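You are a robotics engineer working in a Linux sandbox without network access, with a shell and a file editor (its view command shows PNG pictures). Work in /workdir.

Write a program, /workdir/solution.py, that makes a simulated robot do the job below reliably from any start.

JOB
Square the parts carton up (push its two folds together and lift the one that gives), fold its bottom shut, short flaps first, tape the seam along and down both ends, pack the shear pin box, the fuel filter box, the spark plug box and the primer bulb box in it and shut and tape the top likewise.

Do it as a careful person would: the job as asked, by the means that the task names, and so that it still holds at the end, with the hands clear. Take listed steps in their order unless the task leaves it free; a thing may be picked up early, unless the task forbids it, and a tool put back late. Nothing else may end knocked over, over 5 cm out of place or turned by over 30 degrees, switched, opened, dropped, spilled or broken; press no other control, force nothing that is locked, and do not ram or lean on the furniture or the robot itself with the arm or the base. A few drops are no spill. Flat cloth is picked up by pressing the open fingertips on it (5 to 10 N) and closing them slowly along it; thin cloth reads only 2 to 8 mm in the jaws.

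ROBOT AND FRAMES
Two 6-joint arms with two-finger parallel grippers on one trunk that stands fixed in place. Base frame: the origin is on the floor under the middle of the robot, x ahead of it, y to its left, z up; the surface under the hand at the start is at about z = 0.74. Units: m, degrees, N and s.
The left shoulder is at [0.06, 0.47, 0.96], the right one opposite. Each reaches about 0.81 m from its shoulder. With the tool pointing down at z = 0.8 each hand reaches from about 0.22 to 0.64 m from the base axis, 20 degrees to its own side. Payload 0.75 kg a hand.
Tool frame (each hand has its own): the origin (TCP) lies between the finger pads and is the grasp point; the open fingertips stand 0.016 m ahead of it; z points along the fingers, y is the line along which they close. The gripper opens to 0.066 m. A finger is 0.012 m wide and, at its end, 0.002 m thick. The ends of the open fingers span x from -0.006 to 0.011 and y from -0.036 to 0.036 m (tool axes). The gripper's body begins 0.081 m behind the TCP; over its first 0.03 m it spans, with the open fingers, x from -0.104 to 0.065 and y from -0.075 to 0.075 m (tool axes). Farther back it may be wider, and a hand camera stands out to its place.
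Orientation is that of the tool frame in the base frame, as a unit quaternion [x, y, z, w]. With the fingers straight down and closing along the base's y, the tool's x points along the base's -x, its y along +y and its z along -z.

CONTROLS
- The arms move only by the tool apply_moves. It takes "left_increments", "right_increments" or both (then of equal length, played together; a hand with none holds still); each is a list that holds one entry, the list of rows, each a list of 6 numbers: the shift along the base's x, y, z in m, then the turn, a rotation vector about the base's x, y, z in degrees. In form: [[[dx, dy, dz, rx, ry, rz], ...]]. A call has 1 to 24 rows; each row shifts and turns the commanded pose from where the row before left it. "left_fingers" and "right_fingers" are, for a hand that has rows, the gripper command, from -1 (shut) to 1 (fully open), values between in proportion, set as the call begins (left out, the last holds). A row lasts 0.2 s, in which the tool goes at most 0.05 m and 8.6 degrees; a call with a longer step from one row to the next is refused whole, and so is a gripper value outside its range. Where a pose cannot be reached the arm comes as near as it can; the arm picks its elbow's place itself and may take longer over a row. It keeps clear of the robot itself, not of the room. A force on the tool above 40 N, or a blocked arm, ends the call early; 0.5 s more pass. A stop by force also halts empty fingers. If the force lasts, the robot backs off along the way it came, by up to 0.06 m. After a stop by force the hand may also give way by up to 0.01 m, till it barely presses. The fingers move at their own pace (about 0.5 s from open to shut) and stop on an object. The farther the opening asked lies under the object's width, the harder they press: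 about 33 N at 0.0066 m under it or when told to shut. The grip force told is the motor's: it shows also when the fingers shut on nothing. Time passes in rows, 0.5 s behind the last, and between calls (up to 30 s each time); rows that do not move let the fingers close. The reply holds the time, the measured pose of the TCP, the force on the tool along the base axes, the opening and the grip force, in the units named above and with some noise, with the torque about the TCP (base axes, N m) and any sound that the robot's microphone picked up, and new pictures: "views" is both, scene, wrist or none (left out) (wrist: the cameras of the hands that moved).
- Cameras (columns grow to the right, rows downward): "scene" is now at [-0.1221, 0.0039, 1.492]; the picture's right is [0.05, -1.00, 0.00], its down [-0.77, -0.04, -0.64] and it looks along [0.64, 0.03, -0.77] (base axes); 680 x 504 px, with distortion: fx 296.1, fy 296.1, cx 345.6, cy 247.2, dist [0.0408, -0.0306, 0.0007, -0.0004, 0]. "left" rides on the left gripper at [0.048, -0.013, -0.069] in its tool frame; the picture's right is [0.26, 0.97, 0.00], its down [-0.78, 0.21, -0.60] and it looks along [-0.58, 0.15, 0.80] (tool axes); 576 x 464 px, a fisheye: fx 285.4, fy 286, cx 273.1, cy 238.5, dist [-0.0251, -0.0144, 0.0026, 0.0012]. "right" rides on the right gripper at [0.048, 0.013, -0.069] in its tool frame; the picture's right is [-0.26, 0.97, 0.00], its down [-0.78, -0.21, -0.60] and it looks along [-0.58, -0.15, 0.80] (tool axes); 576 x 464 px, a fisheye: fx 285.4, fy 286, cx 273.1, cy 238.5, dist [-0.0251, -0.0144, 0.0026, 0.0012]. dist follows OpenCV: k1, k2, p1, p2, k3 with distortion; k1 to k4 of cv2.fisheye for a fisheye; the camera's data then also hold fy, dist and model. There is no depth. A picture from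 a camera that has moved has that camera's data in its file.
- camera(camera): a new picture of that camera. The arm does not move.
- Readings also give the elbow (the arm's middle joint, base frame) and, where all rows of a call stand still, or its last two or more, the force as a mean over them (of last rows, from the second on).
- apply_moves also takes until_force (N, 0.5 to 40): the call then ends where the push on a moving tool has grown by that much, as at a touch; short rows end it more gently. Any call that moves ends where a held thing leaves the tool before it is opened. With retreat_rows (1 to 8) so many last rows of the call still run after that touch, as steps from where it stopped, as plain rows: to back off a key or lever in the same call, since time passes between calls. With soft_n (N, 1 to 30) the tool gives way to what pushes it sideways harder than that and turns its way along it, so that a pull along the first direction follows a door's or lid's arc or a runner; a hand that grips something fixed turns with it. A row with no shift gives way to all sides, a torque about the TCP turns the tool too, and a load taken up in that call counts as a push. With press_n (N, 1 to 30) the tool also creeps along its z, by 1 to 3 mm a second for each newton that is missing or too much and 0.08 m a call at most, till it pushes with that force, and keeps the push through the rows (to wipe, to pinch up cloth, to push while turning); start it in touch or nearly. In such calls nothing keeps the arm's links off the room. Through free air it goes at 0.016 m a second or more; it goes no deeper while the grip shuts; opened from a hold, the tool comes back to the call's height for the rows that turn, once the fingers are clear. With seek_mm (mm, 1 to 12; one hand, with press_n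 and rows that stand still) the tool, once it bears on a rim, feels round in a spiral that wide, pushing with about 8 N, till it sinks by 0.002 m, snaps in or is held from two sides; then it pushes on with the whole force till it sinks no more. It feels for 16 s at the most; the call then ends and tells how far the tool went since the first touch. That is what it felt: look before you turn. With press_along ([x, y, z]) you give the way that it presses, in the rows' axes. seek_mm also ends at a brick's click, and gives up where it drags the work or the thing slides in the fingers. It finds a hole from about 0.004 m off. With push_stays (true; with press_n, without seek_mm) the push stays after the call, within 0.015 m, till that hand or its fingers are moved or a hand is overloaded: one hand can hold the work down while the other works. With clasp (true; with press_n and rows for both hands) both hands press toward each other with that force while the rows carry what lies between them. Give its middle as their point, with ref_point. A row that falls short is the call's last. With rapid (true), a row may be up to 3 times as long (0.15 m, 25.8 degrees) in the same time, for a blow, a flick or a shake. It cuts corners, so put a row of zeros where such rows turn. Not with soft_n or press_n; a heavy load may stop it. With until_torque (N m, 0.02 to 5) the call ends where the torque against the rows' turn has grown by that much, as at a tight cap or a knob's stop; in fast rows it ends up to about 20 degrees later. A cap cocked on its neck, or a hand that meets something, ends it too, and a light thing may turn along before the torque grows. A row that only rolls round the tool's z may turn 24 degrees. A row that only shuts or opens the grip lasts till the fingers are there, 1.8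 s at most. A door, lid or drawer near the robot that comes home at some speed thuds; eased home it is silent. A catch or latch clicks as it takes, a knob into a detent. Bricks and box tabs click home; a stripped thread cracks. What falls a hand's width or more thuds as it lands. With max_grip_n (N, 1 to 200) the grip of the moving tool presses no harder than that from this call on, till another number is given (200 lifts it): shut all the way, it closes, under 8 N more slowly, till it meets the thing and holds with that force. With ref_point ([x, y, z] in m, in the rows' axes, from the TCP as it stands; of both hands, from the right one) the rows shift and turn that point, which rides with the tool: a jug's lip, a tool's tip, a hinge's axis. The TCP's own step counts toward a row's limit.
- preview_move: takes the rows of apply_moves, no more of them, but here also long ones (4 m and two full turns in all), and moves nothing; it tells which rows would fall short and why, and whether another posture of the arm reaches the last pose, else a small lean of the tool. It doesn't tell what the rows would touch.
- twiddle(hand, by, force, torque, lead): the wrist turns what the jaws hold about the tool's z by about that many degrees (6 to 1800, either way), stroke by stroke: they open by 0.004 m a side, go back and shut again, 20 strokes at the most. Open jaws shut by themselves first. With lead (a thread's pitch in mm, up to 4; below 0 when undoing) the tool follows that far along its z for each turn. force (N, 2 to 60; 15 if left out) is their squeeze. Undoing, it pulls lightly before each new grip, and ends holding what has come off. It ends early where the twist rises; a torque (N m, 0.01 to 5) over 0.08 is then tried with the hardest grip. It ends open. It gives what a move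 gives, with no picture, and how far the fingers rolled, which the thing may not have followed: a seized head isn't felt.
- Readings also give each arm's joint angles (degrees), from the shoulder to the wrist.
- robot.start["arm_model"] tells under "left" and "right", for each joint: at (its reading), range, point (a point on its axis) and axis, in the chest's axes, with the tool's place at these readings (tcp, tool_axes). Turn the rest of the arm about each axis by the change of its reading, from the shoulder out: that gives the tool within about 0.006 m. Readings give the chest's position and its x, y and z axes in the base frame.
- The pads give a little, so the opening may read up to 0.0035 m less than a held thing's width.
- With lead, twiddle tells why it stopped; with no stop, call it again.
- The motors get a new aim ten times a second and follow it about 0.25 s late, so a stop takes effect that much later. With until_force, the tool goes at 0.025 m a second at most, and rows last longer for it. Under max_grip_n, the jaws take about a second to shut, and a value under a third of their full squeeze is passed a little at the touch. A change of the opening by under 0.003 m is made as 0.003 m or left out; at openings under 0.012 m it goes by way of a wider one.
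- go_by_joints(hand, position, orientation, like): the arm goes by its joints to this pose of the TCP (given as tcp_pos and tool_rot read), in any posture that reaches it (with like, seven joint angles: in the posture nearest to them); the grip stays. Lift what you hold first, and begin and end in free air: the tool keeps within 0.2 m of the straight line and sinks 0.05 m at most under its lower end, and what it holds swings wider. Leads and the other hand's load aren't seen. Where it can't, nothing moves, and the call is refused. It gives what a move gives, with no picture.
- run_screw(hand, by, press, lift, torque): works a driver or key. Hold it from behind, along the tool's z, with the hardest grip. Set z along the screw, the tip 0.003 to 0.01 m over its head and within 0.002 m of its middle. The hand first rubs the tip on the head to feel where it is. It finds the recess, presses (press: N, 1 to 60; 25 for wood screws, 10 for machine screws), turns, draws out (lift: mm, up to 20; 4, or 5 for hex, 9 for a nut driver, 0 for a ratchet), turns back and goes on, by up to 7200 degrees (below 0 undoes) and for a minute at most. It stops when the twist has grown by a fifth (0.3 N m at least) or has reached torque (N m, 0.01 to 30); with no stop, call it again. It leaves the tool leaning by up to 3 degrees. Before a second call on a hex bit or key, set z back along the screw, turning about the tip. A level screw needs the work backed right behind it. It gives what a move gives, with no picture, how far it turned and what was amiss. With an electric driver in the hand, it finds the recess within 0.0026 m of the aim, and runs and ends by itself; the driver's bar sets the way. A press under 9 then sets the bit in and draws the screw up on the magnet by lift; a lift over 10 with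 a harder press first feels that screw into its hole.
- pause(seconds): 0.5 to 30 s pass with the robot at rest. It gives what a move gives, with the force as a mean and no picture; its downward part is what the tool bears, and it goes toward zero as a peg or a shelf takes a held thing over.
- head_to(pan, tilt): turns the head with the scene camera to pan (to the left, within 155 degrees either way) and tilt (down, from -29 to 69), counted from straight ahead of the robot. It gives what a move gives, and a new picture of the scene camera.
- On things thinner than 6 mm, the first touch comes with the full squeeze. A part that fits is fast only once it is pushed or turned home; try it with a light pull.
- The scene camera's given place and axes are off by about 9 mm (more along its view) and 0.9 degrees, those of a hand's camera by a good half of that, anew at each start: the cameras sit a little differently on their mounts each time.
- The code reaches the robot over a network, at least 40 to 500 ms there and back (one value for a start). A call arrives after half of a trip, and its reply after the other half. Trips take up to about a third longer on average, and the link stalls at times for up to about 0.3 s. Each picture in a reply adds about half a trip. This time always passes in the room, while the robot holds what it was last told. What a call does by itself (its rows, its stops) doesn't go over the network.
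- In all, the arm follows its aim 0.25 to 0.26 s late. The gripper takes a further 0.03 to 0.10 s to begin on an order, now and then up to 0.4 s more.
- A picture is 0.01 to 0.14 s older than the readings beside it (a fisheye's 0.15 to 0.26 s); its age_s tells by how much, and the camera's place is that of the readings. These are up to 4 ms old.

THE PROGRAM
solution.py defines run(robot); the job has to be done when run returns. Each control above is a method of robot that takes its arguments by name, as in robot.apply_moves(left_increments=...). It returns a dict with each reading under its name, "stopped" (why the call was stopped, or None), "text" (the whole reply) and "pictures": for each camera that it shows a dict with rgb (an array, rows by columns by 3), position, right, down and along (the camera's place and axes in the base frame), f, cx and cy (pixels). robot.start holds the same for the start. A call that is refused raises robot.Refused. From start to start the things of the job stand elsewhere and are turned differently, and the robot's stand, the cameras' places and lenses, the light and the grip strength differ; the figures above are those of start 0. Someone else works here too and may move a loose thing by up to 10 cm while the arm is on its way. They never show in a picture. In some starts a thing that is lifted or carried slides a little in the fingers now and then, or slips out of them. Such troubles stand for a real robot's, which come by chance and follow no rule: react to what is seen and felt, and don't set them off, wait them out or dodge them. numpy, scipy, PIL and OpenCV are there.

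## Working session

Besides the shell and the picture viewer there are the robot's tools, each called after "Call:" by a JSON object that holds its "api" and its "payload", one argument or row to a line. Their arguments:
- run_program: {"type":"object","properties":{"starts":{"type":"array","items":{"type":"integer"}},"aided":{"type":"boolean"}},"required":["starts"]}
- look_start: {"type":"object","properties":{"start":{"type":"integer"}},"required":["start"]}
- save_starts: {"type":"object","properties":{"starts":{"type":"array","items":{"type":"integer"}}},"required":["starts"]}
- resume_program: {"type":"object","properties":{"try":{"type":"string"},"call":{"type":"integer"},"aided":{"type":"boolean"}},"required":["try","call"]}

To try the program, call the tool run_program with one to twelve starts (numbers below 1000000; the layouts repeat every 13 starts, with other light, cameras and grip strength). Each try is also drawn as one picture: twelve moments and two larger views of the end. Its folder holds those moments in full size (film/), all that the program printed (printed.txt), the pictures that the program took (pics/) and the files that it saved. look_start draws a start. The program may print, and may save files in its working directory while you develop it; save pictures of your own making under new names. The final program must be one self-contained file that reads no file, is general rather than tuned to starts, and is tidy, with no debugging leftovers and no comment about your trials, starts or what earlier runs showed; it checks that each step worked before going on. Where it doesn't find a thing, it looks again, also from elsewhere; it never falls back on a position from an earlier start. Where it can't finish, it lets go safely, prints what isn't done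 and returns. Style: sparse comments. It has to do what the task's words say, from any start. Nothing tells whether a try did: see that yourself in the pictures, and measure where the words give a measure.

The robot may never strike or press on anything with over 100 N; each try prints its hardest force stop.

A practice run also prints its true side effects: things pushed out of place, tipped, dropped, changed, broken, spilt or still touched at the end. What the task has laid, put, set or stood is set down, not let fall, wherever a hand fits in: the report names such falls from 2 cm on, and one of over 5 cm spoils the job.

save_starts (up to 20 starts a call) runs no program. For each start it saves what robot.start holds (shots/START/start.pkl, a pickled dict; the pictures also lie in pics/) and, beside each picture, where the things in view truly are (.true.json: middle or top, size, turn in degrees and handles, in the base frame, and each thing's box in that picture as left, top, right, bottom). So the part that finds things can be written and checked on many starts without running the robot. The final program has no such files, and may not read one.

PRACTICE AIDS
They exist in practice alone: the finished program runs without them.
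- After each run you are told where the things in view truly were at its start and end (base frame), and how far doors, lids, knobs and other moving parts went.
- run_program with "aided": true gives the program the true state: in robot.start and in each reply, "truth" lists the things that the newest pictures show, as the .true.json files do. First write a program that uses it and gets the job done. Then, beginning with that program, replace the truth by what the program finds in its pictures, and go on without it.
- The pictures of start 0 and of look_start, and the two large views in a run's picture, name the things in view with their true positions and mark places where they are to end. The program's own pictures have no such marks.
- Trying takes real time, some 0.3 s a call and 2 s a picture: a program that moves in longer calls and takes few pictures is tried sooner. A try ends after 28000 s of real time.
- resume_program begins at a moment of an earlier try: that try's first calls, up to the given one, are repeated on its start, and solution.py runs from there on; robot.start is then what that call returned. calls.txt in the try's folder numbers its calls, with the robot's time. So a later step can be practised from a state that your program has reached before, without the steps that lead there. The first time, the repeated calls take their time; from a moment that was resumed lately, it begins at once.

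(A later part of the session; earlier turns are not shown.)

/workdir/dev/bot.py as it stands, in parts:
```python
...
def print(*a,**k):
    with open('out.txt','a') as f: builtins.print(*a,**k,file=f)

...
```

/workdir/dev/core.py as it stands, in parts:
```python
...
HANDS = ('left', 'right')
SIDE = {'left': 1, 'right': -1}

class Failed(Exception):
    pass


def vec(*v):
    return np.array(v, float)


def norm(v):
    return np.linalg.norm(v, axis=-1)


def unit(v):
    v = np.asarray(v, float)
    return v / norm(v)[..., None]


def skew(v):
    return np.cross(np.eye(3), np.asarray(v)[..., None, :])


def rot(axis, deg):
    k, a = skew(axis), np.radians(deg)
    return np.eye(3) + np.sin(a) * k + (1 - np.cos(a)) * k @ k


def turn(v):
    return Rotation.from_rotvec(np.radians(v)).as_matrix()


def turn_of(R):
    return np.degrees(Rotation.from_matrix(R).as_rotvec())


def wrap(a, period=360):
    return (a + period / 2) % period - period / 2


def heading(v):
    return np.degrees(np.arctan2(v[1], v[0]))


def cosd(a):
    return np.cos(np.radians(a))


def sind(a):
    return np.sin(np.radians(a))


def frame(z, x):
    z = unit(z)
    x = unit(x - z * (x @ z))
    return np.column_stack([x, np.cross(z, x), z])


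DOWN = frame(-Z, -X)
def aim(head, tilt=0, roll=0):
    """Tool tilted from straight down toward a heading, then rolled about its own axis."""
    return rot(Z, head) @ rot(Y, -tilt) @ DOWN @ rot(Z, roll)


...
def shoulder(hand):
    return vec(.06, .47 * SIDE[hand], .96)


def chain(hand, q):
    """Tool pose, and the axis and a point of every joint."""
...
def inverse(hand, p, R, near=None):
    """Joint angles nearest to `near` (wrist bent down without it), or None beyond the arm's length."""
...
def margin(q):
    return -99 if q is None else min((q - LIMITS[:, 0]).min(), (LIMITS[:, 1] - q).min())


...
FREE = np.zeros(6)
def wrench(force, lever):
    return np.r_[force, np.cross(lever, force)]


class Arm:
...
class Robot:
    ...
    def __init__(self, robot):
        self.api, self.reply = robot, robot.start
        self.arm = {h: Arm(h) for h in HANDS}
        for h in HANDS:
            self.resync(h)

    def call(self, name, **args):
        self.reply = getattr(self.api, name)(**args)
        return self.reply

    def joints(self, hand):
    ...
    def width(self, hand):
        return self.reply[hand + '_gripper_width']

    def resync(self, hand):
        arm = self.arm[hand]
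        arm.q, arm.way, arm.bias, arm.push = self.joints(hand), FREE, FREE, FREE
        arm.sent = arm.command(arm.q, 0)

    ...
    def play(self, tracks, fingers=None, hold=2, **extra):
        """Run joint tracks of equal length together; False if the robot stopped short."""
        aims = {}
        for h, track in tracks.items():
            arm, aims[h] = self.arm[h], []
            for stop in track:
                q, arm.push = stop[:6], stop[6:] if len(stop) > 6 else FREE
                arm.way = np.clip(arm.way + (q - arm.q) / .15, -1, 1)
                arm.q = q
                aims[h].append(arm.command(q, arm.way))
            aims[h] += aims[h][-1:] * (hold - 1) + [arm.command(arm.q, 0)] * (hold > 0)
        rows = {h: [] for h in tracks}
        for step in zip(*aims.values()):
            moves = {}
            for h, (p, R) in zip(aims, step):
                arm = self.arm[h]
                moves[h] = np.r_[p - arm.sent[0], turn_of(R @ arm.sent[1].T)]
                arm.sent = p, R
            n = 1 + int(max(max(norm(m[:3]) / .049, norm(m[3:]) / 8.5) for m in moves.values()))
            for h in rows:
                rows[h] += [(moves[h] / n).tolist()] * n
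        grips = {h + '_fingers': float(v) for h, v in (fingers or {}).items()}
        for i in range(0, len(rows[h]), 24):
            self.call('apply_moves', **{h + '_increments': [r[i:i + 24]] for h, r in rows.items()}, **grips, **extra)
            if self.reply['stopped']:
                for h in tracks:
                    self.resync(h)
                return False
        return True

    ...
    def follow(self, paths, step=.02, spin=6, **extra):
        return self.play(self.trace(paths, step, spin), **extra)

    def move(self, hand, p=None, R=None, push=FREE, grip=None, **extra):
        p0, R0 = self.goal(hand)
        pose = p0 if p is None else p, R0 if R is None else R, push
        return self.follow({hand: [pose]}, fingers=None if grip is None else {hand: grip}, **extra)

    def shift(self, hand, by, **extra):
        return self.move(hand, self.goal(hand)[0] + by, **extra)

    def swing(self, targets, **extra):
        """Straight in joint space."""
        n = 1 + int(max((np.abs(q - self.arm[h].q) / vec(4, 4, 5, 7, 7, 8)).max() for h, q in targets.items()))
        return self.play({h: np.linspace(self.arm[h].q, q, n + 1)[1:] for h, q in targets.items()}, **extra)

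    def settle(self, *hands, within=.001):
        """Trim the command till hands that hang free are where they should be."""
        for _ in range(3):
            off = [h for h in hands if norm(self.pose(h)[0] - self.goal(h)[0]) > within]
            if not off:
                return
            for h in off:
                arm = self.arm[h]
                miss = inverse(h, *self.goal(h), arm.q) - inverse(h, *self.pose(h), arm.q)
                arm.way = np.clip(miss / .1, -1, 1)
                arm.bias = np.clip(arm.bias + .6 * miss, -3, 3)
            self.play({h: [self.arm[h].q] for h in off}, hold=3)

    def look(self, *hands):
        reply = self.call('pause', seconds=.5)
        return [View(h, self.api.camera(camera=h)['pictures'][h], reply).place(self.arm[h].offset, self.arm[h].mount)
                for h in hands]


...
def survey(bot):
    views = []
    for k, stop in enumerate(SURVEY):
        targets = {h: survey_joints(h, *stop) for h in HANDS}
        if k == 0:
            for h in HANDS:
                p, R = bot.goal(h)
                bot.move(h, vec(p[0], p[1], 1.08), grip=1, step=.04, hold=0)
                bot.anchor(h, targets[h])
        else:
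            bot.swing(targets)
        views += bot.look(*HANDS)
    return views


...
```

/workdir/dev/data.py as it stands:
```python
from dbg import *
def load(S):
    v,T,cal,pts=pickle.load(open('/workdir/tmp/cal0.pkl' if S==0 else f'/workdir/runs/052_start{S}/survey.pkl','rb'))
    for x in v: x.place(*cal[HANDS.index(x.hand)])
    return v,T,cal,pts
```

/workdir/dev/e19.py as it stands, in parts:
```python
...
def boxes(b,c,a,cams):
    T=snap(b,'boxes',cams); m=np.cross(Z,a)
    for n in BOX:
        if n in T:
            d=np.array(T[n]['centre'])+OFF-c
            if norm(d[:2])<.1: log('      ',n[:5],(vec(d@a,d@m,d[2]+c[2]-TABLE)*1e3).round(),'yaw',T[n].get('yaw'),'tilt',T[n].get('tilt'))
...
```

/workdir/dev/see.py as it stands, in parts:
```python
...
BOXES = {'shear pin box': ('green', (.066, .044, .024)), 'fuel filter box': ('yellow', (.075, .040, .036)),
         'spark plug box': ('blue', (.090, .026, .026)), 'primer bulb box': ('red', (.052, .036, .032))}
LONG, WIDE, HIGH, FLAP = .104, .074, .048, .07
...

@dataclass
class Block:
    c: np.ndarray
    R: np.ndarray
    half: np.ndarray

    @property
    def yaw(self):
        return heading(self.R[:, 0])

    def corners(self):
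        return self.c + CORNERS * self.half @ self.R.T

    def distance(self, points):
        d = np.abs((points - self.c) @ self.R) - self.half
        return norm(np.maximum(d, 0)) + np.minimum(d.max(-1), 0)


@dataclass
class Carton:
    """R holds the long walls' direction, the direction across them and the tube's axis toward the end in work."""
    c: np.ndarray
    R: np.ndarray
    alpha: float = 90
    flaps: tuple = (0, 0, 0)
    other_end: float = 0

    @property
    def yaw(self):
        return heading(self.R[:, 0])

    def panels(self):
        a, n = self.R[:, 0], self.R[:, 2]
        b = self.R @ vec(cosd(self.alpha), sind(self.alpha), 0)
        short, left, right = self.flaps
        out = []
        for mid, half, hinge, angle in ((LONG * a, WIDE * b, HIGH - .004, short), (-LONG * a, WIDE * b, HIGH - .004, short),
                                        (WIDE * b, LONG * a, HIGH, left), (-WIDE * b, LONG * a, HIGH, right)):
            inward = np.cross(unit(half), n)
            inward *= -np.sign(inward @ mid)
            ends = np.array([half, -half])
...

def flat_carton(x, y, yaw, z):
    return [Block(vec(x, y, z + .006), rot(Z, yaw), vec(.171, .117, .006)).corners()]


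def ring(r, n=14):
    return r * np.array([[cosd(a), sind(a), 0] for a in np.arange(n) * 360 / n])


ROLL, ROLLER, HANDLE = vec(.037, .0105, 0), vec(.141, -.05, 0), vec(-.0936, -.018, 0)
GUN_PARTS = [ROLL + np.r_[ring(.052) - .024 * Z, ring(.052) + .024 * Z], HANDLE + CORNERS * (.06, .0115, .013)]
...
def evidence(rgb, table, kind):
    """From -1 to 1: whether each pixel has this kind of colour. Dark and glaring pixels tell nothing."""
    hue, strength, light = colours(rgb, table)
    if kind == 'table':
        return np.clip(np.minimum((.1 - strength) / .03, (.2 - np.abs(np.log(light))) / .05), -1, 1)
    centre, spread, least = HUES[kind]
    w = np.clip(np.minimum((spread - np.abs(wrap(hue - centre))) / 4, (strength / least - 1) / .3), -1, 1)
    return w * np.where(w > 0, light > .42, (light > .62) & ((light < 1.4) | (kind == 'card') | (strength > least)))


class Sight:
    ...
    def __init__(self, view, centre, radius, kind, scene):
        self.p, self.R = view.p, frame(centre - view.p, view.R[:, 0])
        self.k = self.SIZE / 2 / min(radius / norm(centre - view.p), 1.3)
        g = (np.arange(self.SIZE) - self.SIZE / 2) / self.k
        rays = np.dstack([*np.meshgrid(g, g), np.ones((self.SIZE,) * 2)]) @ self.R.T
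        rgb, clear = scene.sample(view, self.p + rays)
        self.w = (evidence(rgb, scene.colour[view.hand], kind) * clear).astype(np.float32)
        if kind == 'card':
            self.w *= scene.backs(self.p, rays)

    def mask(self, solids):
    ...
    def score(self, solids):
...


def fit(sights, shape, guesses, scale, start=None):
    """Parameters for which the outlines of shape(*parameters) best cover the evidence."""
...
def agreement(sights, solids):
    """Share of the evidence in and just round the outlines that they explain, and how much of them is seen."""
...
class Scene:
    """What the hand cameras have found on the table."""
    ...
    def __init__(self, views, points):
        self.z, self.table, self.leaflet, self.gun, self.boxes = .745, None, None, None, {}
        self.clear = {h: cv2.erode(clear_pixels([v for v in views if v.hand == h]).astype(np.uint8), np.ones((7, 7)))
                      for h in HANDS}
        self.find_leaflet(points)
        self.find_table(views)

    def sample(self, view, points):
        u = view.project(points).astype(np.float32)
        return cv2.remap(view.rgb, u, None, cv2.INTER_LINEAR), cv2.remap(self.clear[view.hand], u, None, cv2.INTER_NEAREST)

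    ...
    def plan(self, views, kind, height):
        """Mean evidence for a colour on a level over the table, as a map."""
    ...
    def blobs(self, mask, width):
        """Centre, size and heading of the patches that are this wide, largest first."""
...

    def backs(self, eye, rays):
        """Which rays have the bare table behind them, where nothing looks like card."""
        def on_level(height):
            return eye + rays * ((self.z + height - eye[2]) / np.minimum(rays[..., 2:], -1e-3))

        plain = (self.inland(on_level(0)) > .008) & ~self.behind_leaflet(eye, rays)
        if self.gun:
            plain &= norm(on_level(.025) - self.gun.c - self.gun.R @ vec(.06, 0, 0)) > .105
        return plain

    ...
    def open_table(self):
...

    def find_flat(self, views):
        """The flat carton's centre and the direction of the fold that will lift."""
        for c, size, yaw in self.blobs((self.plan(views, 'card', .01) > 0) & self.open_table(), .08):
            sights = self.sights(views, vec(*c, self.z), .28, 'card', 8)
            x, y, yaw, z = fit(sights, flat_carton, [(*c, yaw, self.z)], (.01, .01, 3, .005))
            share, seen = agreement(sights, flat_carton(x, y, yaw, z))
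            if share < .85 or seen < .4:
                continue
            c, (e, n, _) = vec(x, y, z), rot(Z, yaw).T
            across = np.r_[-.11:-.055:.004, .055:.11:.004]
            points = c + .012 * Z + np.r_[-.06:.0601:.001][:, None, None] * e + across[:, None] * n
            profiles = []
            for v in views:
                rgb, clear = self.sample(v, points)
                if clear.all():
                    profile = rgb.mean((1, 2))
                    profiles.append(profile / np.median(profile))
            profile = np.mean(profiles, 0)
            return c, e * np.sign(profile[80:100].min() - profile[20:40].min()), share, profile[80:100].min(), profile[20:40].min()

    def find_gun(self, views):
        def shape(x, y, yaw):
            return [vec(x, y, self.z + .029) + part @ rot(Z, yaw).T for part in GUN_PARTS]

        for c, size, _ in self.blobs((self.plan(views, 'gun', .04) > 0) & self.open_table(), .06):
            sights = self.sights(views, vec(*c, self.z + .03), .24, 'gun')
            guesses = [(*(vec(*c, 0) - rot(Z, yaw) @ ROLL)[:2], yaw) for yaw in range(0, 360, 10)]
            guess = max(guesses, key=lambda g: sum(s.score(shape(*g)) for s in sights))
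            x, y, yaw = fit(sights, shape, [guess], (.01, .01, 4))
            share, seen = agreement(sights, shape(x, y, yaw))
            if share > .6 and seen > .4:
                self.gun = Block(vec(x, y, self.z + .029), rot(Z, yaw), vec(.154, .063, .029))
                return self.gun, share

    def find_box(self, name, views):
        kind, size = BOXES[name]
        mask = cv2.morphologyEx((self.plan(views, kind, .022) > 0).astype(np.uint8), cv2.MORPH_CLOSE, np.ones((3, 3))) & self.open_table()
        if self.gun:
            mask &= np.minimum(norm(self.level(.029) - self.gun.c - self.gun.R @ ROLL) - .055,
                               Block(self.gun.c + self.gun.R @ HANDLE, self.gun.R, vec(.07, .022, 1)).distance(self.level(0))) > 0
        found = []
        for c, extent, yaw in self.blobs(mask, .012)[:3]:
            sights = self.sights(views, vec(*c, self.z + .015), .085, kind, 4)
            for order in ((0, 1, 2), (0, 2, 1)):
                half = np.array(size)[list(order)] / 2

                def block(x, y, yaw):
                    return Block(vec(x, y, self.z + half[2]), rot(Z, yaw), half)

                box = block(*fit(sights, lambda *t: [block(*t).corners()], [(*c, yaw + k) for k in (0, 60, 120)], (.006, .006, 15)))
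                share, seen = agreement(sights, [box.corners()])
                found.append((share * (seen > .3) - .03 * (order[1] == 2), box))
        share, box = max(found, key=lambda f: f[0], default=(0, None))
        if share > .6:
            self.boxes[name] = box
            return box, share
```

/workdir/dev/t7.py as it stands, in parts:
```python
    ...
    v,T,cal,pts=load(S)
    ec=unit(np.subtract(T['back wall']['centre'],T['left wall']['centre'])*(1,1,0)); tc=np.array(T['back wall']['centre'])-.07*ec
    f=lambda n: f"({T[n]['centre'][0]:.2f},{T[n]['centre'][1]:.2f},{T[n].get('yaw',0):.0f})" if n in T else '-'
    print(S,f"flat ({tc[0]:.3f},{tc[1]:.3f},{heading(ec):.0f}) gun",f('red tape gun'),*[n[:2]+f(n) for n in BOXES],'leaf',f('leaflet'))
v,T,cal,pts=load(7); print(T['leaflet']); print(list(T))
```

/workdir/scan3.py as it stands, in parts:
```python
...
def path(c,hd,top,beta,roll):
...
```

```bash
cd /workdir/dev; mkdir -p old; cp core.py see.py old/; python3 - <<'E'
s=open('core.py').read()
s=s.replace('''class Failed(Exception):
    pass
''','''class Failed(Exception):
    pass


class Stopped(Failed):
    pass
''')
s=s.replace('''        """Run joint tracks of equal length together; False if the robot stopped short."""''','''        """Run joint tracks of equal length together."""''')
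s=s.replace('''                    self.resync(h)
                return False
        return True
''','''                    self.resync(h)
                raise Stopped(self.reply['stopped'])
''')
s=s.replace("return self.play(","self.play(").replace("return self.follow(","self.follow(").replace("return self.move(","self.move(")
s=s.replace("        self.api, self.reply = robot, robot.start\n","        self.api, self.reply, self.heard = robot, robot.start, []\n")
s=s.replace("        self.reply = getattr(self.api, name)(**args)\n","        self.reply = getattr(self.api, name)(**args)\n        self.heard += [line for line in self.reply['text'].splitlines() if line.startswith('heard')]\n")
s=s.replace('''def skew(v):
    return np.cross(np.eye(3), np.asarray(v)[..., None, :])


def rot(axis, deg):
    k, a = skew(axis), np.radians(deg)
    return np.eye(3) + np.sin(a) * k + (1 - np.cos(a)) * k @ k
''','''def skew(v):
    return np.cross(np.eye(3), np.asarray(v)[..., None, :])


def rot(axis, deg):
    return cv2.Rodrigues(axis * np.radians(deg))[0]
''')
s=s.replace("    return Rotation.from_rotvec(np.radians(v)).as_matrix()","    return rot(v, 1)")
open('core.py','w').write(s)

s=open('see.py').read()
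a=s.index("@dataclass\nclass Carton"); b=s.index("def flat_carton")
s=s[:a]+'''@dataclass
class Carton:
    """The tube of four walls: lying on a long wall, standing on its flaps, or sitting on its shut bottom."""
    stance: str
    table: float
    x: float
    y: float
    yaw: float
    alpha: float = 90
    short: float = 0
    left: float = 0
    right: float = 0

    @property
    def c(self):
        rise = {'lying': .004 + .07 * sind(self.alpha), 'standing': .119, 'sitting': .05}[self.stance]
        return vec(self.x, self.y, self.table + rise)

    @property
    def R(self):
        """Along the long walls, across them, and along the tube toward the end that is worked on."""
        return rot(Z, self.yaw) @ rot(X, 90 * (self.stance == 'lying'))

    @property
    def top(self):
        return self.c + HIGH * Z

    def panels(self):
        b = vec(cosd(self.alpha), sind(self.alpha), 0)
        across, below = vec(b[1], -b[0], 0), 90 * (self.stance == 'sitting')
        out = []
        for mid, half, inward, hinge, angle in ((LONG * X, WIDE * b, -across, HIGH - .004, self.short),
                                                (-LONG * X, WIDE * b, across, HIGH - .004, self.short),
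                                                (WIDE * b, LONG * X, -Y, HIGH, self.left),
                                                (-WIDE * b, LONG * X, Y, HIGH, self.right)):
            ends = np.array([half, -half])
            out.append(mid + np.r_[ends + hinge * Z, ends[::-1] - hinge * Z])
            for s, bend in ((1, angle), (-1, below)):
                root = mid + .95 * ends + s * hinge * Z
                out.append(np.r_[root, root[::-1] + FLAP * (s * cosd(bend) * Z + sind(bend) * inward)])
        return self.c + np.array(out) @ self.R.T

    def bounds(self):
        local = self.panels().reshape(-1, 3) @ self.R
        return Block(self.R @ (local.max(0) + local.min(0)) / 2, self.R, np.ptp(local, axis=0) / 2)


'''+s[b:]
s=s.replace('''    return w * np.where(w > 0, light > .42, (light > .62) & ((light < 1.4) | (kind == 'card') | (strength > least)))''',
'''    telling = strength < 1.5 * least if kind == 'card' else (light < 1.4) | (strength > least)
    return w * np.where(w > 0, light > .42, (light > .62) & telling)''')
s=s.replace('''        if kind == 'card':
            self.w *= scene.backs(self.p, rays)
''','''        if kind in ('card', 'gun'):
            self.w *= scene.backs(self.p, rays, kind) | (self.w < 0)
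''')
s=s.replace('''    def backs(self, eye, rays):
        """Which rays have the bare table behind them, where nothing looks like card."""''','''    def backs(self, eye, rays, kind):
        """Which rays have the bare table behind them, not something of a like colour."""''')
s=s.replace("        if self.gun:\n            plain &=","        if self.gun and kind != 'gun':\n            plain &=")
s=s.replace("self.z, self.table, self.leaflet, self.gun, self.boxes = .745, None, None, None, {}","self.z, self.carton, self.gun, self.boxes = .745, None, None, {}")
a=s.index("    def find_flat"); b=s.index("    def find_box")
s=s[:a]+'''    def find_flat(self, views):
        """The flat carton, its yaw pointing to the fold that lifts, and the table's height under it."""
        for c, size, yaw in self.blobs((self.plan(views, 'card', .01) > 0) & self.open_table(), .08):
            sights = self.sights(views, vec(*c, self.z), .28, 'card', 8)
            x, y, yaw, z = fit(sights, flat_carton, [(*c, yaw, self.z)], (.01, .01, 3, .005))
            share, seen = agreement(sights, flat_carton(x, y, yaw, z))
            if share < .85 or seen < .4:
                continue
            e, n, _ = rot(Z, yaw).T
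            across = np.r_[-.11:-.055:.004, .055:.11:.004]
            points = vec(x, y, z + .008) + np.r_[-.06:.0601:.001][:, None, None] * e + across[:, None] * n
            shades = [rgb.mean((1, 2)) for rgb, clear in (self.sample(v, points) for v in views) if clear.all()]
            shade = sum(s / np.median(s) for s in shades)
            slot_ahead = shade[80:100].min() < shade[20:40].min()
            return Carton('lying', z, x, y, wrap(yaw + 180 * slot_ahead), alpha=0)
        raise Failed('the flat carton is not found')

    def fit_carton(self, views, guess, *free):
        """The carton near a guess, with some angles left free, and how well it explains the pictures."""
        names = ('x', 'y', 'yaw') + free

        def carton(*values):
            return replace(guess, **dict(zip(names, values)))

        def shape(*values):
            if guess.alpha == 0 and not free:
                return flat_carton(*values, self.z)
            return carton(*values).panels()

        sights = self.sights(views, guess.c, .3, 'card')
        values = fit(sights, shape, [[getattr(guess, k) for k in names]], (.012, .012, 6) + (12,) * len(free))
        share, seen = agreement(sights, shape(*values))
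        return carton(*values), share * (seen > .3)

    def find_gun(self, views):
        def shape(x, y, yaw):
            return [vec(x, y, self.z + .029) + part @ rot(Z, yaw).T for part in GUN_PARTS]

        def about_roll(x, y, yaw):
            return (*(vec(x, y, 0) - rot(Z, yaw) @ ROLL)[:2], yaw)

        for c, _, _ in self.blobs((self.plan(views, 'gun', .04) > 0) & self.open_table(), .06):
            sights = self.sights(views, vec(*c, self.z + .03), .24, 'gun')
            c = fit(sights, lambda x, y: shape(*about_roll(x, y, 0))[:1], [c], (.02, .02))
            guess = max((about_roll(*c, yaw) for yaw in range(-180, 180, 5)),
                        key=lambda g: sum(s.score(shape(*g)) for s in sights))
            x, y, yaw = fit(sights, shape, [guess], (.01, .01, 4))
            share, seen = agreement(sights, shape(x, y, yaw))
            if share > .7 and seen > .4:
                return Block(vec(x, y, self.z + .029), rot(Z, yaw), vec(.154, .063, .029))

'''+s[b:]
s=s.replace("""    return [Block(vec(x, y, z + .006), rot(Z, yaw), vec(.171, .117, .006)).corners()]""","""    return [Block(vec(x, y, z + .004), rot(Z, yaw), vec(.171, .117, .004)).corners()]""")
s=s.replace(" - .03 * (order[1] == 2), box))"," - .08 * (order[1] == 2), box))")
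s=s.replace('''        if share > .6:
            self.boxes[name] = box
            return box, share''','''        return box if share > .6 else None''')
open('see.py','w').write(s)
E
cat > t6.py <<'E'
import sys
from data import *
from see import *
for S in map(int,sys.argv[1:]):
    v,T,cal,pts=load(S); t=time.time()
    sc=Scene(v,pts); k=sc.carton=sc.find_flat(v); sc.z=k.table; g=sc.gun=sc.find_gun(v); c=k.c
    ec=unit(np.subtract(T['back wall']['centre'],T['left wall']['centre'])*(1,1,0)); tc=np.array(T['back wall']['centre'])-.07*ec
    o=f"{S:2d} z{sc.z*1e3:.1f} flat{((c-tc)[:2]*1e3).round().astype(int)} {wrap(k.yaw-heading(ec)):.1f} gun"
    d=lambda b,n,per: f"{((b.c-T[n]['centre']-(c-tc))[:2]*1e3).round().astype(int)}{wrap(b.yaw-T[n]['yaw']-wrap(k.yaw-heading(ec)),per):.0f}"
    o+=d(g,'red tape gun',360) if 'red tape gun' in T else f'{g.c.round(3)}{g.yaw:.0f}'
    for n in BOXES:
        r=sc.boxes[n]=sc.find_box(n,v); o+=f" {n[:2]}"+(d(r,n,180)+'!'*int(r.half[1]*2!=BOXES[n][1][1]) if r else ' NONE')
    print(o); pickle.dump(sc,open(f'../tmp/scene{S}.pkl','wb'))
E
(python3 t6.py 0 1 2 3 4 5 6 > ../tmp/a.txt 2>&1 &  python3 t6.py 7 8 9 10 11 12 > ../tmp/b.txt 2>&1; wait); cat ../tmp/a.txt ../tmp/b.txt
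```

```text
 0 z742.7 flat[ 7 -5] -0.2 gun[-4  2]-0 sh[-4  4]-2 fu[ 2 -4]1 sp[ 2 -1]0 pr[-1  1]-1
 1 z740.5 flat[1 2] 0.7 gun[5 2]-1 sh[ 2 -1]0 fu[-1  1]-0 sp[-1 -1]0 pr[2 2]0
 2 z741.1 flat[-1 -5] 0.2 gun[-1 -1]-2 sh[-1  0]-0 fu[2 6]-2 sp[2 4]-1 pr[-1 -1]-2
 3 z739.6 flat[2 1] -0.7 gun[ 0.787 -0.183  0.769]37 sh[0 1]1 fu[-1  0]-2 sp[-3 -1]1 pr[ 0 -1]-2
 4 z739.2 flat[-1 -9] -0.7 gun[-6 -2]-1 sh[-4  3]-0 fu[5 1]-1 sp[ 6 -1]-1 pr[-4 -1]-0
 5 z738.3 flat[2 1] 0.8 gun[ 3 -3]-2 sh[-1  0]-2 fu[-1  1]0 sp[-3  1]-1 pr[0 1]1
 6 z739.6 flat[ 6 -1] -0.0 gun[ 0.808 -0.179  0.769]51 sh[ 0 -1]-0 fu[-2  2]0 sp[-2  3]0 pr[1 0]-0
 7 z738.8 flat[-4 -5] -0.6 gun[0 2]-0 sh[1 3]-0 fu[2 0]-0 sp[2 1]0 pr[0 2]2
 8 z742.4 flat[ 5 -7] -0.6 gun[-1  3]-0 sh[-1  5]-0 fu[ 4 -1]1 sp[4 1]1 pr[-1  5]1
 9 z741.0 flat[-5  1] 0.2 gun[3 2]-1 sh[2 1]0 fu[-1 -1]-1 sp[ 0 -2]1 pr[1 1]-2
10 z742.2 flat[-5 -1] 0.3 gun[1 0]-2 sh[ 0 -1]-1 fu[1 2]-2 sp[1 1]-1 pr[ 0 -1]0
11 z740.4 flat[ 3 -1] 1.1 gun[1 0]-1 sh[-1  0]-1 fu[-2  1]-1 sp[-2  2]-1 pr[-1  0]0
12 z743.6 flat[ 5 -1] 0.5 gun[2 0]-1 sh[0 1]-1 fu[1 1]1 sp[0 0]0 pr[1 1]-0
```

```bash
cd /workdir/dev; cat > work.py <<'E'
from see import *

# ---------------------------------------------------------------- room for the arms

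TIP, EDGE = vec(0, 0, .016), vec(-.006, 0, .016)
OPEN = {h: 1 for h in HANDS}
PLATFORM = Block(vec(-.1, 0, .7), np.eye(3), vec(.284, .62, .136))
FINGERS = np.array([(0, s * y, z, r) for s in (-1, 1) for y, z, r in
                    ((.034, .011, .005), (.04, -.015, .013), (.044, -.048, .024))])
GRIPPER = np.array([(x, y, -.086, .014) for x in (-.016, .01) for y in (-.06, 0, .06)]
                   + [(.05, 0, -.08, .018), (-.09, 0, -.118, .034), (0, 0, -.14, .04), (0, 0, -.2, .045)])
GRIP = vec(-.058, -.018, 0)
GUN = np.array([(*ROLL + p, .03) for p in ring(.026, 6)] + [(*ROLLER + w * Z, .018) for w in (-.012, .012)]
               + [(*HANDLE + u * X, .016) for u in (-.046, -.02, .006, .032)])


def placed(balls, p, R):
    return np.c_[p + balls[:, :3] @ R.T, balls[:, 3]]


def gaps(block, balls):
    return block.distance(balls[..., :3]) - balls[..., 3]


def short_of(least, value):
    return np.maximum(1 - np.asarray(value) / least, 0)


def touch(point, R, tip=TIP, force=FREE[:3]):
    """The tool pose that has this spot of the fingers at a point and pushes with a force."""
    return point - R @ tip, R, wrench(force, R @ tip)


def solve(hand, p, R, *_):
    q = inverse(hand, p, R)
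    if margin(q) < 0:
        raise Failed(f'the {hand} hand does not reach {np.round(p, 3)}')
    return q


def opening(width):
    return min(width / .033 - 1, 1)


HOME = {h: solve(h, vec(.31, .33 * SIDE[h], 1.06), aim(-30 * SIDE[h], 10)) for h in HANDS}


class Hands(Robot):
    """The arms in the scene, with what they hold."""
    scene = None

    def __init__(self, robot):
        super().__init__(robot)
        self.held = {h: np.zeros((0, 4)) for h in HANDS}

    def body(self, hand, q):
        p, R, _, at = chain(hand, q[:6])
        forearm = np.c_[at[3] + np.outer((.2, .4, .6, .8), at[2] - at[3]), [.035] * 4]
        return np.r_[placed(np.r_[FINGERS, self.held[hand], GRIPPER], p, R), forearm]

    def both(self, pose, values, **extra):
        self.follow({h: [pose(h, v) for v in values] for h in HANDS}, **extra)

    def spot(self, hand, tip):
        p, R = self.pose(hand)
        return p + R @ tip

    def crowding(self, tracks):
        """How badly the arms would pass too near to things and to each other."""
        n = len(next(iter(tracks.values())))
        bodies = {h: np.array([self.body(h, q) for q in tracks[h]] if h in tracks else [self.body(h, self.arm[h].q)] * n)
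                  for h in HANDS}
        left, right = bodies['left'][:, :, None], bodies['right'][:, None]
        near = [(norm(left[..., :3] - right[..., :3]) - left[..., 3] - right[..., 3]).min((1, 2))]
        near += [gaps(block, bodies[h]).min(1) for h in tracks for block in [PLATFORM, *self.scene.solids()]]
        return (short_of(.035, near) ** 2).sum()

    def travel(self, poses, **extra):
        """Through free air to poses, or to joint angles, by the route that keeps best clear."""
        goal = {h: solve(h, *to) if isinstance(to, tuple) else to for h, to in poses.items()}
        now = {h: self.arm[h].q for h in goal}

        def raised(stop):
            return {h: q - vec(0, 14, 0, 0, 0, 0) for h, q in stop.items()}

        def tracks(route):
            legs = [self.between(a, b) for a, b in zip([now] + route, route)]
            return {h: np.concatenate([leg[h] for leg in legs]) for h in goal}

        routes = [[], [raised(goal)], [raised(now), raised(goal)], [raised(now), {h: HOME[h] for h in goal}, raised(goal)]]
        self.play(min((tracks(route + [goal]) for route in routes),
                      key=lambda t: self.crowding(t) + .01 * sum(map(len, t.values()))), **extra)

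    def viewpoint(self, hand, target, head, dip=50, far=.36):
        R = aim(head, 65 - dip)
        return target - far * aim(head, 90 - dip)[:, 2] - R @ vec(.048, 0, -.069), R

    def watch(self, target, hands=HANDS, dip=50, far=.36):
        """Pictures of a place, each hand looking from its own side."""
        poses = {}
        for h in hands:
            head = heading(target - shoulder(h))
            for lower, back in product(range(dip, 20, -8), (far, far + .08, far + .16)):
                q = inverse(h, *self.viewpoint(h, target, head - 12 * SIDE[h], lower, back))
                if margin(q) > 8 and q[2] > 30:
                    poses[h] = q
                    break
        if not poses:
            return []
        self.travel(poses, fingers={h: 1 for h in poses})
        return self.look(*poses)


# ---------------------------------------------------------------- motions

def gun_frame(head, pitch):
    """The gun on edge, pointing along a heading and pitched up from level."""
    return rot(Z, head) @ rot(Y, -pitch) @ frame(Y, X)


def gun_pose(roller, G, force=FREE[:3]):
    return touch(roller, G @ DOWN, DOWN.T @ (ROLLER - GRIP), force)


class Motions(Hands):
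    """The single steps of the job. Each leaves in the scene what it expects to have done."""

    def expect(self, holds, complaint):
        if not holds:
            raise Failed(complaint)

    def carton_is(self, **changes):
        self.scene.carton = replace(self.scene.carton, **changes)

    def pinch(self, *hands):
        self.play({h: [self.arm[h].q] for h in hands}, fingers={h: -1 for h in hands}, hold=4, max_grip_n=200)
        self.expect(all(.0008 < self.width(h) < .009 for h in hands), 'the fingers missed the flap')

    def let_go(self, *hands, to=.3):
        self.play({h: [self.arm[h].q] for h in hands}, fingers={h: to for h in hands}, hold=4, max_grip_n=200)

    def slide(self, hands, x, y, yaw):
        """Drag the flat carton under the fingertips; it takes two hands to turn it."""
        flat = self.scene.carton
        twist, way = wrap(yaw - flat.yaw), vec(x - flat.x, y - flat.y, 0)
        across = rot(Z, 90 - twist / 2)[:, 0]
        radius = min(vec(.14, .09) / (np.abs(across @ rot(Z, flat.yaw))[:2] + 1e-6)) * (len(hands) - 1)

        def pose(h, t, up=0, force=0):
            point = vec(flat.x, flat.y, flat.table + .011 + up) + t * way + rot(Z, t * twist) @ across * radius * SIDE[h]
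            drag = unit(way + np.cross(Z, across) * np.radians(twist) * radius * SIDE[h]) * (0 < t < 1)
            return touch(point, aim(heading(point - shoulder(h)), 25, 150), EDGE, force * (.45 * drag - Z))

        self.travel({h: pose(h, 0, .06) for h in hands}, fingers={h: -1 for h in hands}, hold=0)
        self.follow({h: [pose(h, 0, .01)] for h in hands})
        self.settle(*hands)
        self.follow({h: [pose(h, t, 0, 7) for t in np.linspace(0, 1, 12)] for h in hands}, step=.012)
        self.follow({h: [pose(h, 1), pose(h, 1, .06)] for h in hands}, hold=0)
        self.carton_is(x=x, y=y, yaw=yaw)

    def square(self, rise=.002):
        """Push the two folds together, lift the one that gives, and fold it well over so that it stays up."""
        flat = self.scene.carton
        c, e = vec(flat.x, flat.y, 0), flat.R[:, 0]
        tilt = {'left': 45, 'right': 30}
        R = {h: aim(heading(SIDE[h] * e), tilt[h]) for h in HANDS}
        level = {h: flat.table + .012 * sind(tilt[h]) for h in HANDS}

        def beside(h, gap, up, force=0):
            return touch(c - SIDE[h] * (.17 + gap) * e + (level[h] + up) * Z, R[h], EDGE, -force * Z)

        def arc(angle, radius=.128):
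            return touch(c + .03 * e + (flat.table + .004) * Z + radius * (cosd(angle) * e + sind(angle) * Z), R['right'], EDGE)

        self.travel({h: beside(h, .022, .07) for h in HANDS}, fingers=OPEN, hold=0)
        self.both(lambda h, up: beside(h, .022, up), [.008])
        self.settle(*HANDS)
        self.both(lambda h, force: beside(h, .022, -.002, force), [0, 5], step=.005, hold=3)
        level = {h: self.spot(h, EDGE)[2] for h in HANDS}
        self.both(lambda h, up: beside(h, .014, up), [.006, rise])
        self.settle(*HANDS, within=.0008)
        self.both(lambda h, gap: beside(h, gap, rise), [.004, -.011], step=.005)
        self.follow({'right': [arc(a) for a in range(5, 96, 5)]}, step=.005)
        self.follow({'left': [beside('left', .03, .02), beside('left', .17, .09)]}, hold=0)
        self.carton_is(x=c[0] - .08 * e[0], y=c[1] - .08 * e[1], alpha=90)
        self.follow({'right': [arc(a) for a in range(100, 166, 5)]}, step=.007)
        self.follow({'right': [arc(a, .161 - a * .0002) for a in range(160, 85, -5)]}, step=.01, hold=0)
        self.shift('right', .04 * e + .03 * Z, hold=0)
        self.carton_is(alpha=84)

    def stand(self, x, y):
        """Take the tube by the near flap of its upper wall and stand it on its far end."""
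        tube, h = self.scene.carton, 'right'
        e, n = tube.R[:, 0], tube.R[:, 2]
        root = .048 * n + (.002 + .07 * sind(tube.alpha)) * Z + .07 * cosd(tube.alpha) * e

        def pose(t, up=0):
            Q, flap = rot(-e, 90 * t), rot(-e, 90 * t + 28 * (1 - t))
            centre = vec(tube.x + t * (x - tube.x), tube.y + t * (y - tube.y),
                         tube.table + up + .119 * sind(90 * t) + (tube.c[2] - tube.table) * cosd(90 * t))
            z = -flap @ (n * cosd(40) + e * sind(40))
            return centre + Q @ root + .047 * flap @ n, frame(z, np.cross(z, flap @ Z))

        p, R = pose(0, -.018)
        self.travel({h: (p + .04 * n + .08 * Z, R)}, fingers={h: 1}, hold=0)
        self.move(h, p + .04 * n)
        self.settle(h)
        self.move(h, p, step=.01)
        self.move(h, *pose(0), grip=-1, step=.005)
        self.pinch(h)
        self.follow({h: [pose(t, .003) for t in np.linspace(.1, 1, 10)]}, step=.012, spin=4, hold=0)
        self.move(h, *pose(1), step=.004)
        self.let_go(h)
        self.shift(h, .06 * Z, hold=0)
        self.carton_is(stance='standing', x=x, y=y, alpha=tube.alpha - 10)

    def shear(self, x, y, yaw):
        """Work the corner creases by the two long flaps till the tube stays square."""
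        start = self.scene.carton

        def pose(h, t, alpha, up=0):
            a, m, _ = rot(Z, start.yaw + t * wrap(yaw - start.yaw)).T
            centre = start.top + t * vec(x - start.x, y - start.y, 0) + (FLAP - .012 + up) * Z
            wall = .07 * (cosd(alpha) * a + sind(alpha) * m) + .002 * m
            return centre + SIDE[h] * (wall - .045 * a), aim(heading(SIDE[h] * a), 40)

        self.travel({h: pose(h, 0, start.alpha, .06) for h in HANDS}, fingers={h: .5 for h in HANDS}, hold=0)
        self.both(lambda h, alpha: pose(h, 0, alpha), [start.alpha])
        self.settle(*HANDS)
        self.pinch(*HANDS)
        self.both(lambda h, alpha: pose(h, 1, alpha), [95, 110, 120, 130, 143], step=.01, hold=3)
        self.both(lambda h, alpha: pose(h, 1, alpha), [125, 110, 100, 90], step=.01)
        self.let_go(*HANDS)
        self.both(lambda h, up: pose(h, 1, 90, up), [.06], hold=0)
        self.carton_is(x=x, y=y, yaw=yaw, alpha=90)

    def fold_short(self, end=167):
        """Each hand folds a short flap far in with one finger, so that it springs back to level."""
        carton = self.scene.carton
        a, m, _ = carton.R.T
        out = {h: -SIDE[h] * a for h in HANDS}
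        if carton.stance == 'standing':
            R = {h: aim(heading(-out[h]), 15, 90 * SIDE[h]) for h in HANDS}
            aside, come = 0, {h: .06 * Z + .01 * out[h] for h in HANDS}
        else:
            R = {h: rot(np.cross(Z, out[h]), t) @ aim(heading(-SIDE[h] * m), 34) for h, t in zip(HANDS, (12, -5))}
            aside, come = .02, {h: .03 * Z + .12 * SIDE[h] * m + .01 * out[h] for h in HANDS}

        def pose(h, angle, off=0, by=0):
            along, face = cosd(angle) * Z - sind(angle) * out[h], cosd(angle) * out[h] + sind(angle) * Z
            point = carton.top - .004 * Z + .102 * out[h] + .042 * along + (.003 + off) * face - SIDE[h] * aside * m
            finger = TIP - .034 * np.sign(R[h][:, 1] @ out[h]) * Y
            return touch(point + by, R[h], finger, -face * np.clip(angle / 30, 0, 3) * (carton.stance == 'sitting'))

        self.travel({h: pose(h, 0, .014, come[h]) for h in HANDS}, fingers=OPEN, hold=0)
        self.both(lambda h, off: pose(h, 0, off), [.022, .014])
        self.settle(*HANDS)
        self.both(pose, [*range(0, 151, 15), end], step=.008, hold=3)
        self.both(pose, [150, 135, 120, 105, 90, 70], step=.008, hold=0)
        self.both(lambda h, up: pose(h, 70, 0, come[h] + up * Z), [.04], hold=0)
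        self.carton_is(short=90)

    def turn_by_flap(self, x, y, yaw):
        """Lift the standing carton by a long flap and set it down elsewhere."""
        start, h = self.scene.carton, 'right'

        def pose(t, up):
            a, m, _ = rot(Z, start.yaw + t * wrap(yaw - start.yaw)).T
            centre = start.top + t * vec(x - start.x, y - start.y, 0)
            return centre + .072 * m + (FLAP - .014 + up) * Z, aim(heading(-a), 40)

        self.travel({'left': HOME['left'], h: pose(0, .06)}, fingers={h: .5}, hold=0)
        self.move(h, *pose(0, 0))
        self.settle(h)
        self.pinch(h)
        self.follow({h: [pose(t, .012) for t in np.linspace(0, 1, 13)]}, hold=0)
        self.move(h, *pose(1, 0), step=.006)
        self.let_go(h)
        self.move(h, *pose(1, .06), hold=0)
        self.carton_is(x=x, y=y, yaw=wrap(yaw, 180))

    def on_lid(self, aside, force=0, up=0):
        """The left hand with a fingertip on the lid near each end of the seam."""
        carton = self.scene.carton
        a, m, _ = carton.R.T
        return touch(carton.top - .04 * a + aside * m + (.006 + up) * Z, aim(heading(-m), 55), TIP, -force * Z)

    def fold_long(self):
        """Fold both long flaps down; the left hand stays and holds them."""
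        carton = self.scene.carton
        a, m, _ = carton.R.T
        R = {'left': aim(heading(-m), 55), 'right': aim(heading(m), 45)}

        def pose(h, angle, radius=.04, off=0):
            out = SIDE[h] * m
            along, face = cosd(angle) * Z - sind(angle) * out, cosd(angle) * out + sind(angle) * Z
            return touch(carton.top + .072 * out + radius * along + (.003 + off) * face - .02 * SIDE[h] * a, R[h])

        self.travel({h: pose(h, 0, .09, .11) for h in HANDS}, fingers=OPEN, hold=0)
        self.both(lambda h, radius: pose(h, 0, radius, .08), [.022])
        self.settle(*HANDS)
        self.follow({h: [pose(h, 0, .03, .025)] + [pose(h, t) for t in (0, 15, 30, 45)] for h in HANDS}, step=.007)
        self.expect(all(norm(self.pose(h)[0] - self.goal(h)[0]) < .012 for h in HANDS), 'a long flap jams')
        self.both(pose, [60, 75, 90, 97], step=.006)
        self.carton_is(left=90, right=90)
        self.follow({'left': [self.on_lid(.025, 0, .004), self.on_lid(-.012, 0, .004), self.on_lid(-.012, 12)]}, step=.006)
        self.follow({'right': [pose('right', 90, .04, .03), pose('right', 0, .1, .1)]}, hold=0)

    def gun_on_its_nose(self, gun, t, up):
        """The gun pivoted on its roller end, from lying (0) to standing (1)."""
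        G = turn(t * turn_of(gun_frame(180, -125) @ gun.R.T)) @ gun.R
        roller = gun.c + gun.R @ ROLLER
        nose = .0125 * norm(G[2, :2]) + .029 * abs(G[2, 2])
        return gun_pose(vec(*roller[:2], self.scene.z + nose + up), G)

    def take_gun(self):
        gun, h = self.scene.gun, 'right'
        p, R, _ = self.gun_on_its_nose(gun, 0, 0)
        self.travel({h: (p + .07 * Z, R)}, fingers={h: 1}, hold=0)
        self.move(h, p + .03 * Z)
        self.settle(h)
        self.move(h, p, step=.01)
        self.move(h, grip=-1, hold=4, max_grip_n=200)
        self.expect(.016 < self.width(h) < .03, 'the fingers missed the tape gun')
        self.scene.gun, self.held[h] = None, placed(GUN, -GRIP @ DOWN, DOWN.T)
        self.follow({h: [self.gun_on_its_nose(gun, t, .002) for t in np.linspace(0, 1, 16)]}, hold=0)
        self.arm[h].load = 4, vec(-.08, .018, 0)
        self.move(h, *self.gun_on_its_nose(gun, 1, .16), hold=0)

    def lay_gun(self, gun, lower=0):
        h = 'right'
        self.follow({h: [self.gun_on_its_nose(gun, 1, up) for up in (.16, .018 + lower)]})
        self.follow({h: [self.gun_on_its_nose(gun, t, (.008 + lower) * min(4 * t, 1)) for t in np.linspace(1, 0, 16)]}, hold=0)
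        self.arm[h].load = Arm.load
        self.move(h, *self.gun_on_its_nose(gun, 0, 0))
        self.let_go(h, to=1)
        self.scene.gun, self.held[h] = gun, GUN[:0]
        self.shift(h, .1 * Z, hold=0)

    def tape(self, low=-150, depth=-.046):
        """Roll the tape up the far wall, along the seam and down the near wall, feeling for each face, and cut it."""
        carton, h, r = self.scene.carton, 'right', .0125
        a, top, end = carton.R[:, 0], carton.top + .002 * Z, LONG + r
        felt = np.zeros(2)

        def roll(*stops):
            poses = [gun_pose(top + (s + felt[0]) * a + (z + felt[1]) * Z, gun_frame(heading(-a), pitch), along * a + up * Z)
                     for s, z, pitch, along, up in stops]
            self.follow({h: poses}, step=.006, spin=3)
            roller = self.spot(h, DOWN.T @ (ROLLER - GRIP)) - top
            return vec(roller @ a, roller[2])

        self.move('left', *self.on_lid(-.012, 15))
        self.follow({h: [gun_pose(top + (end + .014) * a + z * Z, gun_frame(heading(-a), -100)) for z in (.05, -.035)]})
        self.settle(h)
        felt[0] = roll((end, -.035, -100, 0, 0), (end, -.035, -100, -5.5, 0))[0] - end
        roll((end, -.035, -100, -5.5, 1), (end, .018, -100, -5.5, 2), (end - .005, .035, -100, -3, 1))
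        felt[1] = roll((.086, .035, -100, -2, 0), (.086, r + .006, -100, -2, 0), (.086, r + .004, -100, -2, -5))[1] - r
        felt[1] = roll((.086, r, -100, -2, -7), (.05, r, -90, -2, -7))[1] - r
        roll((.05, r, -90, 0, -7))
        self.follow({'left': [self.on_lid(-.012), self.on_lid(-.012, 0, .008), self.on_lid(.048, 0, .008),
                              self.on_lid(.048), self.on_lid(.048, 18)]}, step=.008)
        felt[1] = roll((-.04, r, -88, -2, -7), (-.075, r, -92, -2, -7))[1] - r
        roll((-.075, r, -105, 0, -4), (-.09, r, -120, 0, -4), (-LONG, r, -132, -1, -5), (-end, r - .002, -142, -2, -3),
             (-end - .008, 0, low, 0, -1), (-end - .006, -.008, low, 0, -1))
        for _ in range(2):
            felt[0] = roll((-end, -.008, low, 5.5, 0))[0] + end
        roll((-end, depth, low, 5.5, -1))
        roll((-end, -.045, -140, 5, 0), (-end, -.042, -128, 5, 0), (-end, -.04, -120, 5, 0))
        roll((-end, -.04, -125, 0, 0), (-end - .025, -.035, -122, 0, 0), (-end - .025, .04, -115, 0, 0))
        return felt[1]

    def leave_lid(self):
        self.follow({'left': [self.on_lid(.048, 0, .01), self.on_lid(.14, 0, .1)]}, hold=0)

    def clasp(self, x, y, yaw, flip):
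        """Carry the carton between the fingertips of both hands, turning it over if it stands on its flaps."""
        start, half = self.scene.carton, WIDE

        def pose(h, t, force=0, gap=0, up=0):
            Q, angle = rot(Z, start.yaw + t * wrap(yaw - start.yaw)), 180 * t * flip
            T, out = Q @ rot(Y, -angle), SIDE[h] * Q[:, 1]
            height = .104 * sind(angle) + max(.118 * cosd(angle), -.05 * cosd(angle)) if flip else .057
            centre = vec(start.x + t * (x - start.x), start.y + t * (y - start.y), start.table + height + up)
            R = T @ aim(-90 * SIDE[h], 92 + 12 * t, 180) if flip else T @ aim(-90 * SIDE[h], 80)
            return touch(centre + .003 * T[:, 2] + (half + gap) * out, R, EDGE, -force * out)

        self.travel({h: pose(h, 0, 0, .09, .12) for h in HANDS}, fingers=OPEN, hold=0)
        self.both(lambda h, gap: pose(h, 0, 0, gap), [.07, .012])
        self.settle(*HANDS)
        self.both(lambda h, force: pose(h, 0, force), [0, 11], step=.006)
        half = norm(self.spot('left', EDGE) - self.spot('right', EDGE)) / 2
        self.expect(abs(half - WIDE) < .015, 'the hands missed the carton')
        self.both(lambda h, t: pose(h, t, 11, 0, .02 if flip else .012), np.linspace(0, 1, 33 if flip else 4),
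                  step=.02 if flip else .01, hold=0)
        self.both(lambda h, t: pose(h, t, 11), [1], step=.005)
        self.follow({h: [pose(h, 1), pose(h, 1, 0, .07, .005), pose(h, 1, 0, .09, .16)] for h in HANDS}, step=.015, hold=0)
        self.carton_is(x=x, y=y, yaw=yaw)
        if flip:
            self.carton_is(stance='sitting', short=0, left=0, right=0)

    def splay(self, end=105):
        """Bend the long flaps outward, out of the hands' way."""
        carton = self.scene.carton
        m = carton.R[:, 1]

        def pose(h, angle, radius=.05, off=0):
            out = SIDE[h] * m
            along, face = cosd(angle) * Z + sind(angle) * out, sind(angle) * Z - cosd(angle) * out
            R = aim(heading(-out), 10, 90)
            return touch(carton.top + .072 * out + radius * along + (.003 + off) * face, R,
                         TIP - .034 * np.sign(R[:, 1] @ out) * Y)

        self.travel({h: pose(h, 0, .11, .015) for h in HANDS}, fingers=OPEN, hold=0)
        self.both(lambda h, off: pose(h, 0, .05, off), [.012])
        self.settle(*HANDS)
        self.both(pose, [*range(0, 91, 15), end], step=.008, hold=3)
        self.both(pose, [90, 70, 55], step=.008, hold=0)
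        self.both(lambda h, off: pose(h, 55, .09, off), [.07], hold=0)
        self.carton_is(left=-50, right=-50)
E
python3 - <<'E'
s=open('/workdir/dev/core.py').read()
a=s.index("    def swing("); b=s.index("    def settle(")
s=s[:a]+'''    def between(self, start, goal):
        """Tracks that run straight in joint space."""
        n = 1 + int(max((np.abs(q - start[h]) / vec(4, 4, 5, 7, 7, 8)).max() for h, q in goal.items()))
        return {h: np.linspace(start[h], q, n + 1)[1:] for h, q in goal.items()}

'''+s[b:]
s=s.replace("            bot.swing(targets)","            bot.play(bot.between({h: bot.arm[h].q for h in HANDS}, targets))")
open('/workdir/dev/core.py','w').write(s)
s=open('/workdir/dev/see.py').read()
s=s.replace('''    def sample(self, view, points):''','''    def solids(self):
        things = [self.carton and self.carton.bounds(), self.gun, *self.boxes.values()]
        return [self.table, self.leaflet] + [block for block in things if block]

    def sample(self, view, points):''')
open('/workdir/dev/see.py','w').write(s)
E
python3 -c "
from work import *
import sys; sys.path.insert(0,'old')
d=rot(Z,170)[:,0]; u=cosd(-125)*d+sind(-125)*Z; w=np.cross(Z,d); print(np.abs(np.column_stack([u,np.cross(w,u),w])-gun_frame(170,-125)).max(), HOME)"
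```

```text
1.1102230246251565e-16 {'left': array([ 29.14540201, -20.35421608, 111.39922265,   0.15119405,
        78.95612084,  -0.87057952]), 'right': array([ 29.14540201, -20.35421608, 111.39922265,   0.15119405,
        78.95612084,  -0.87057952])}
```

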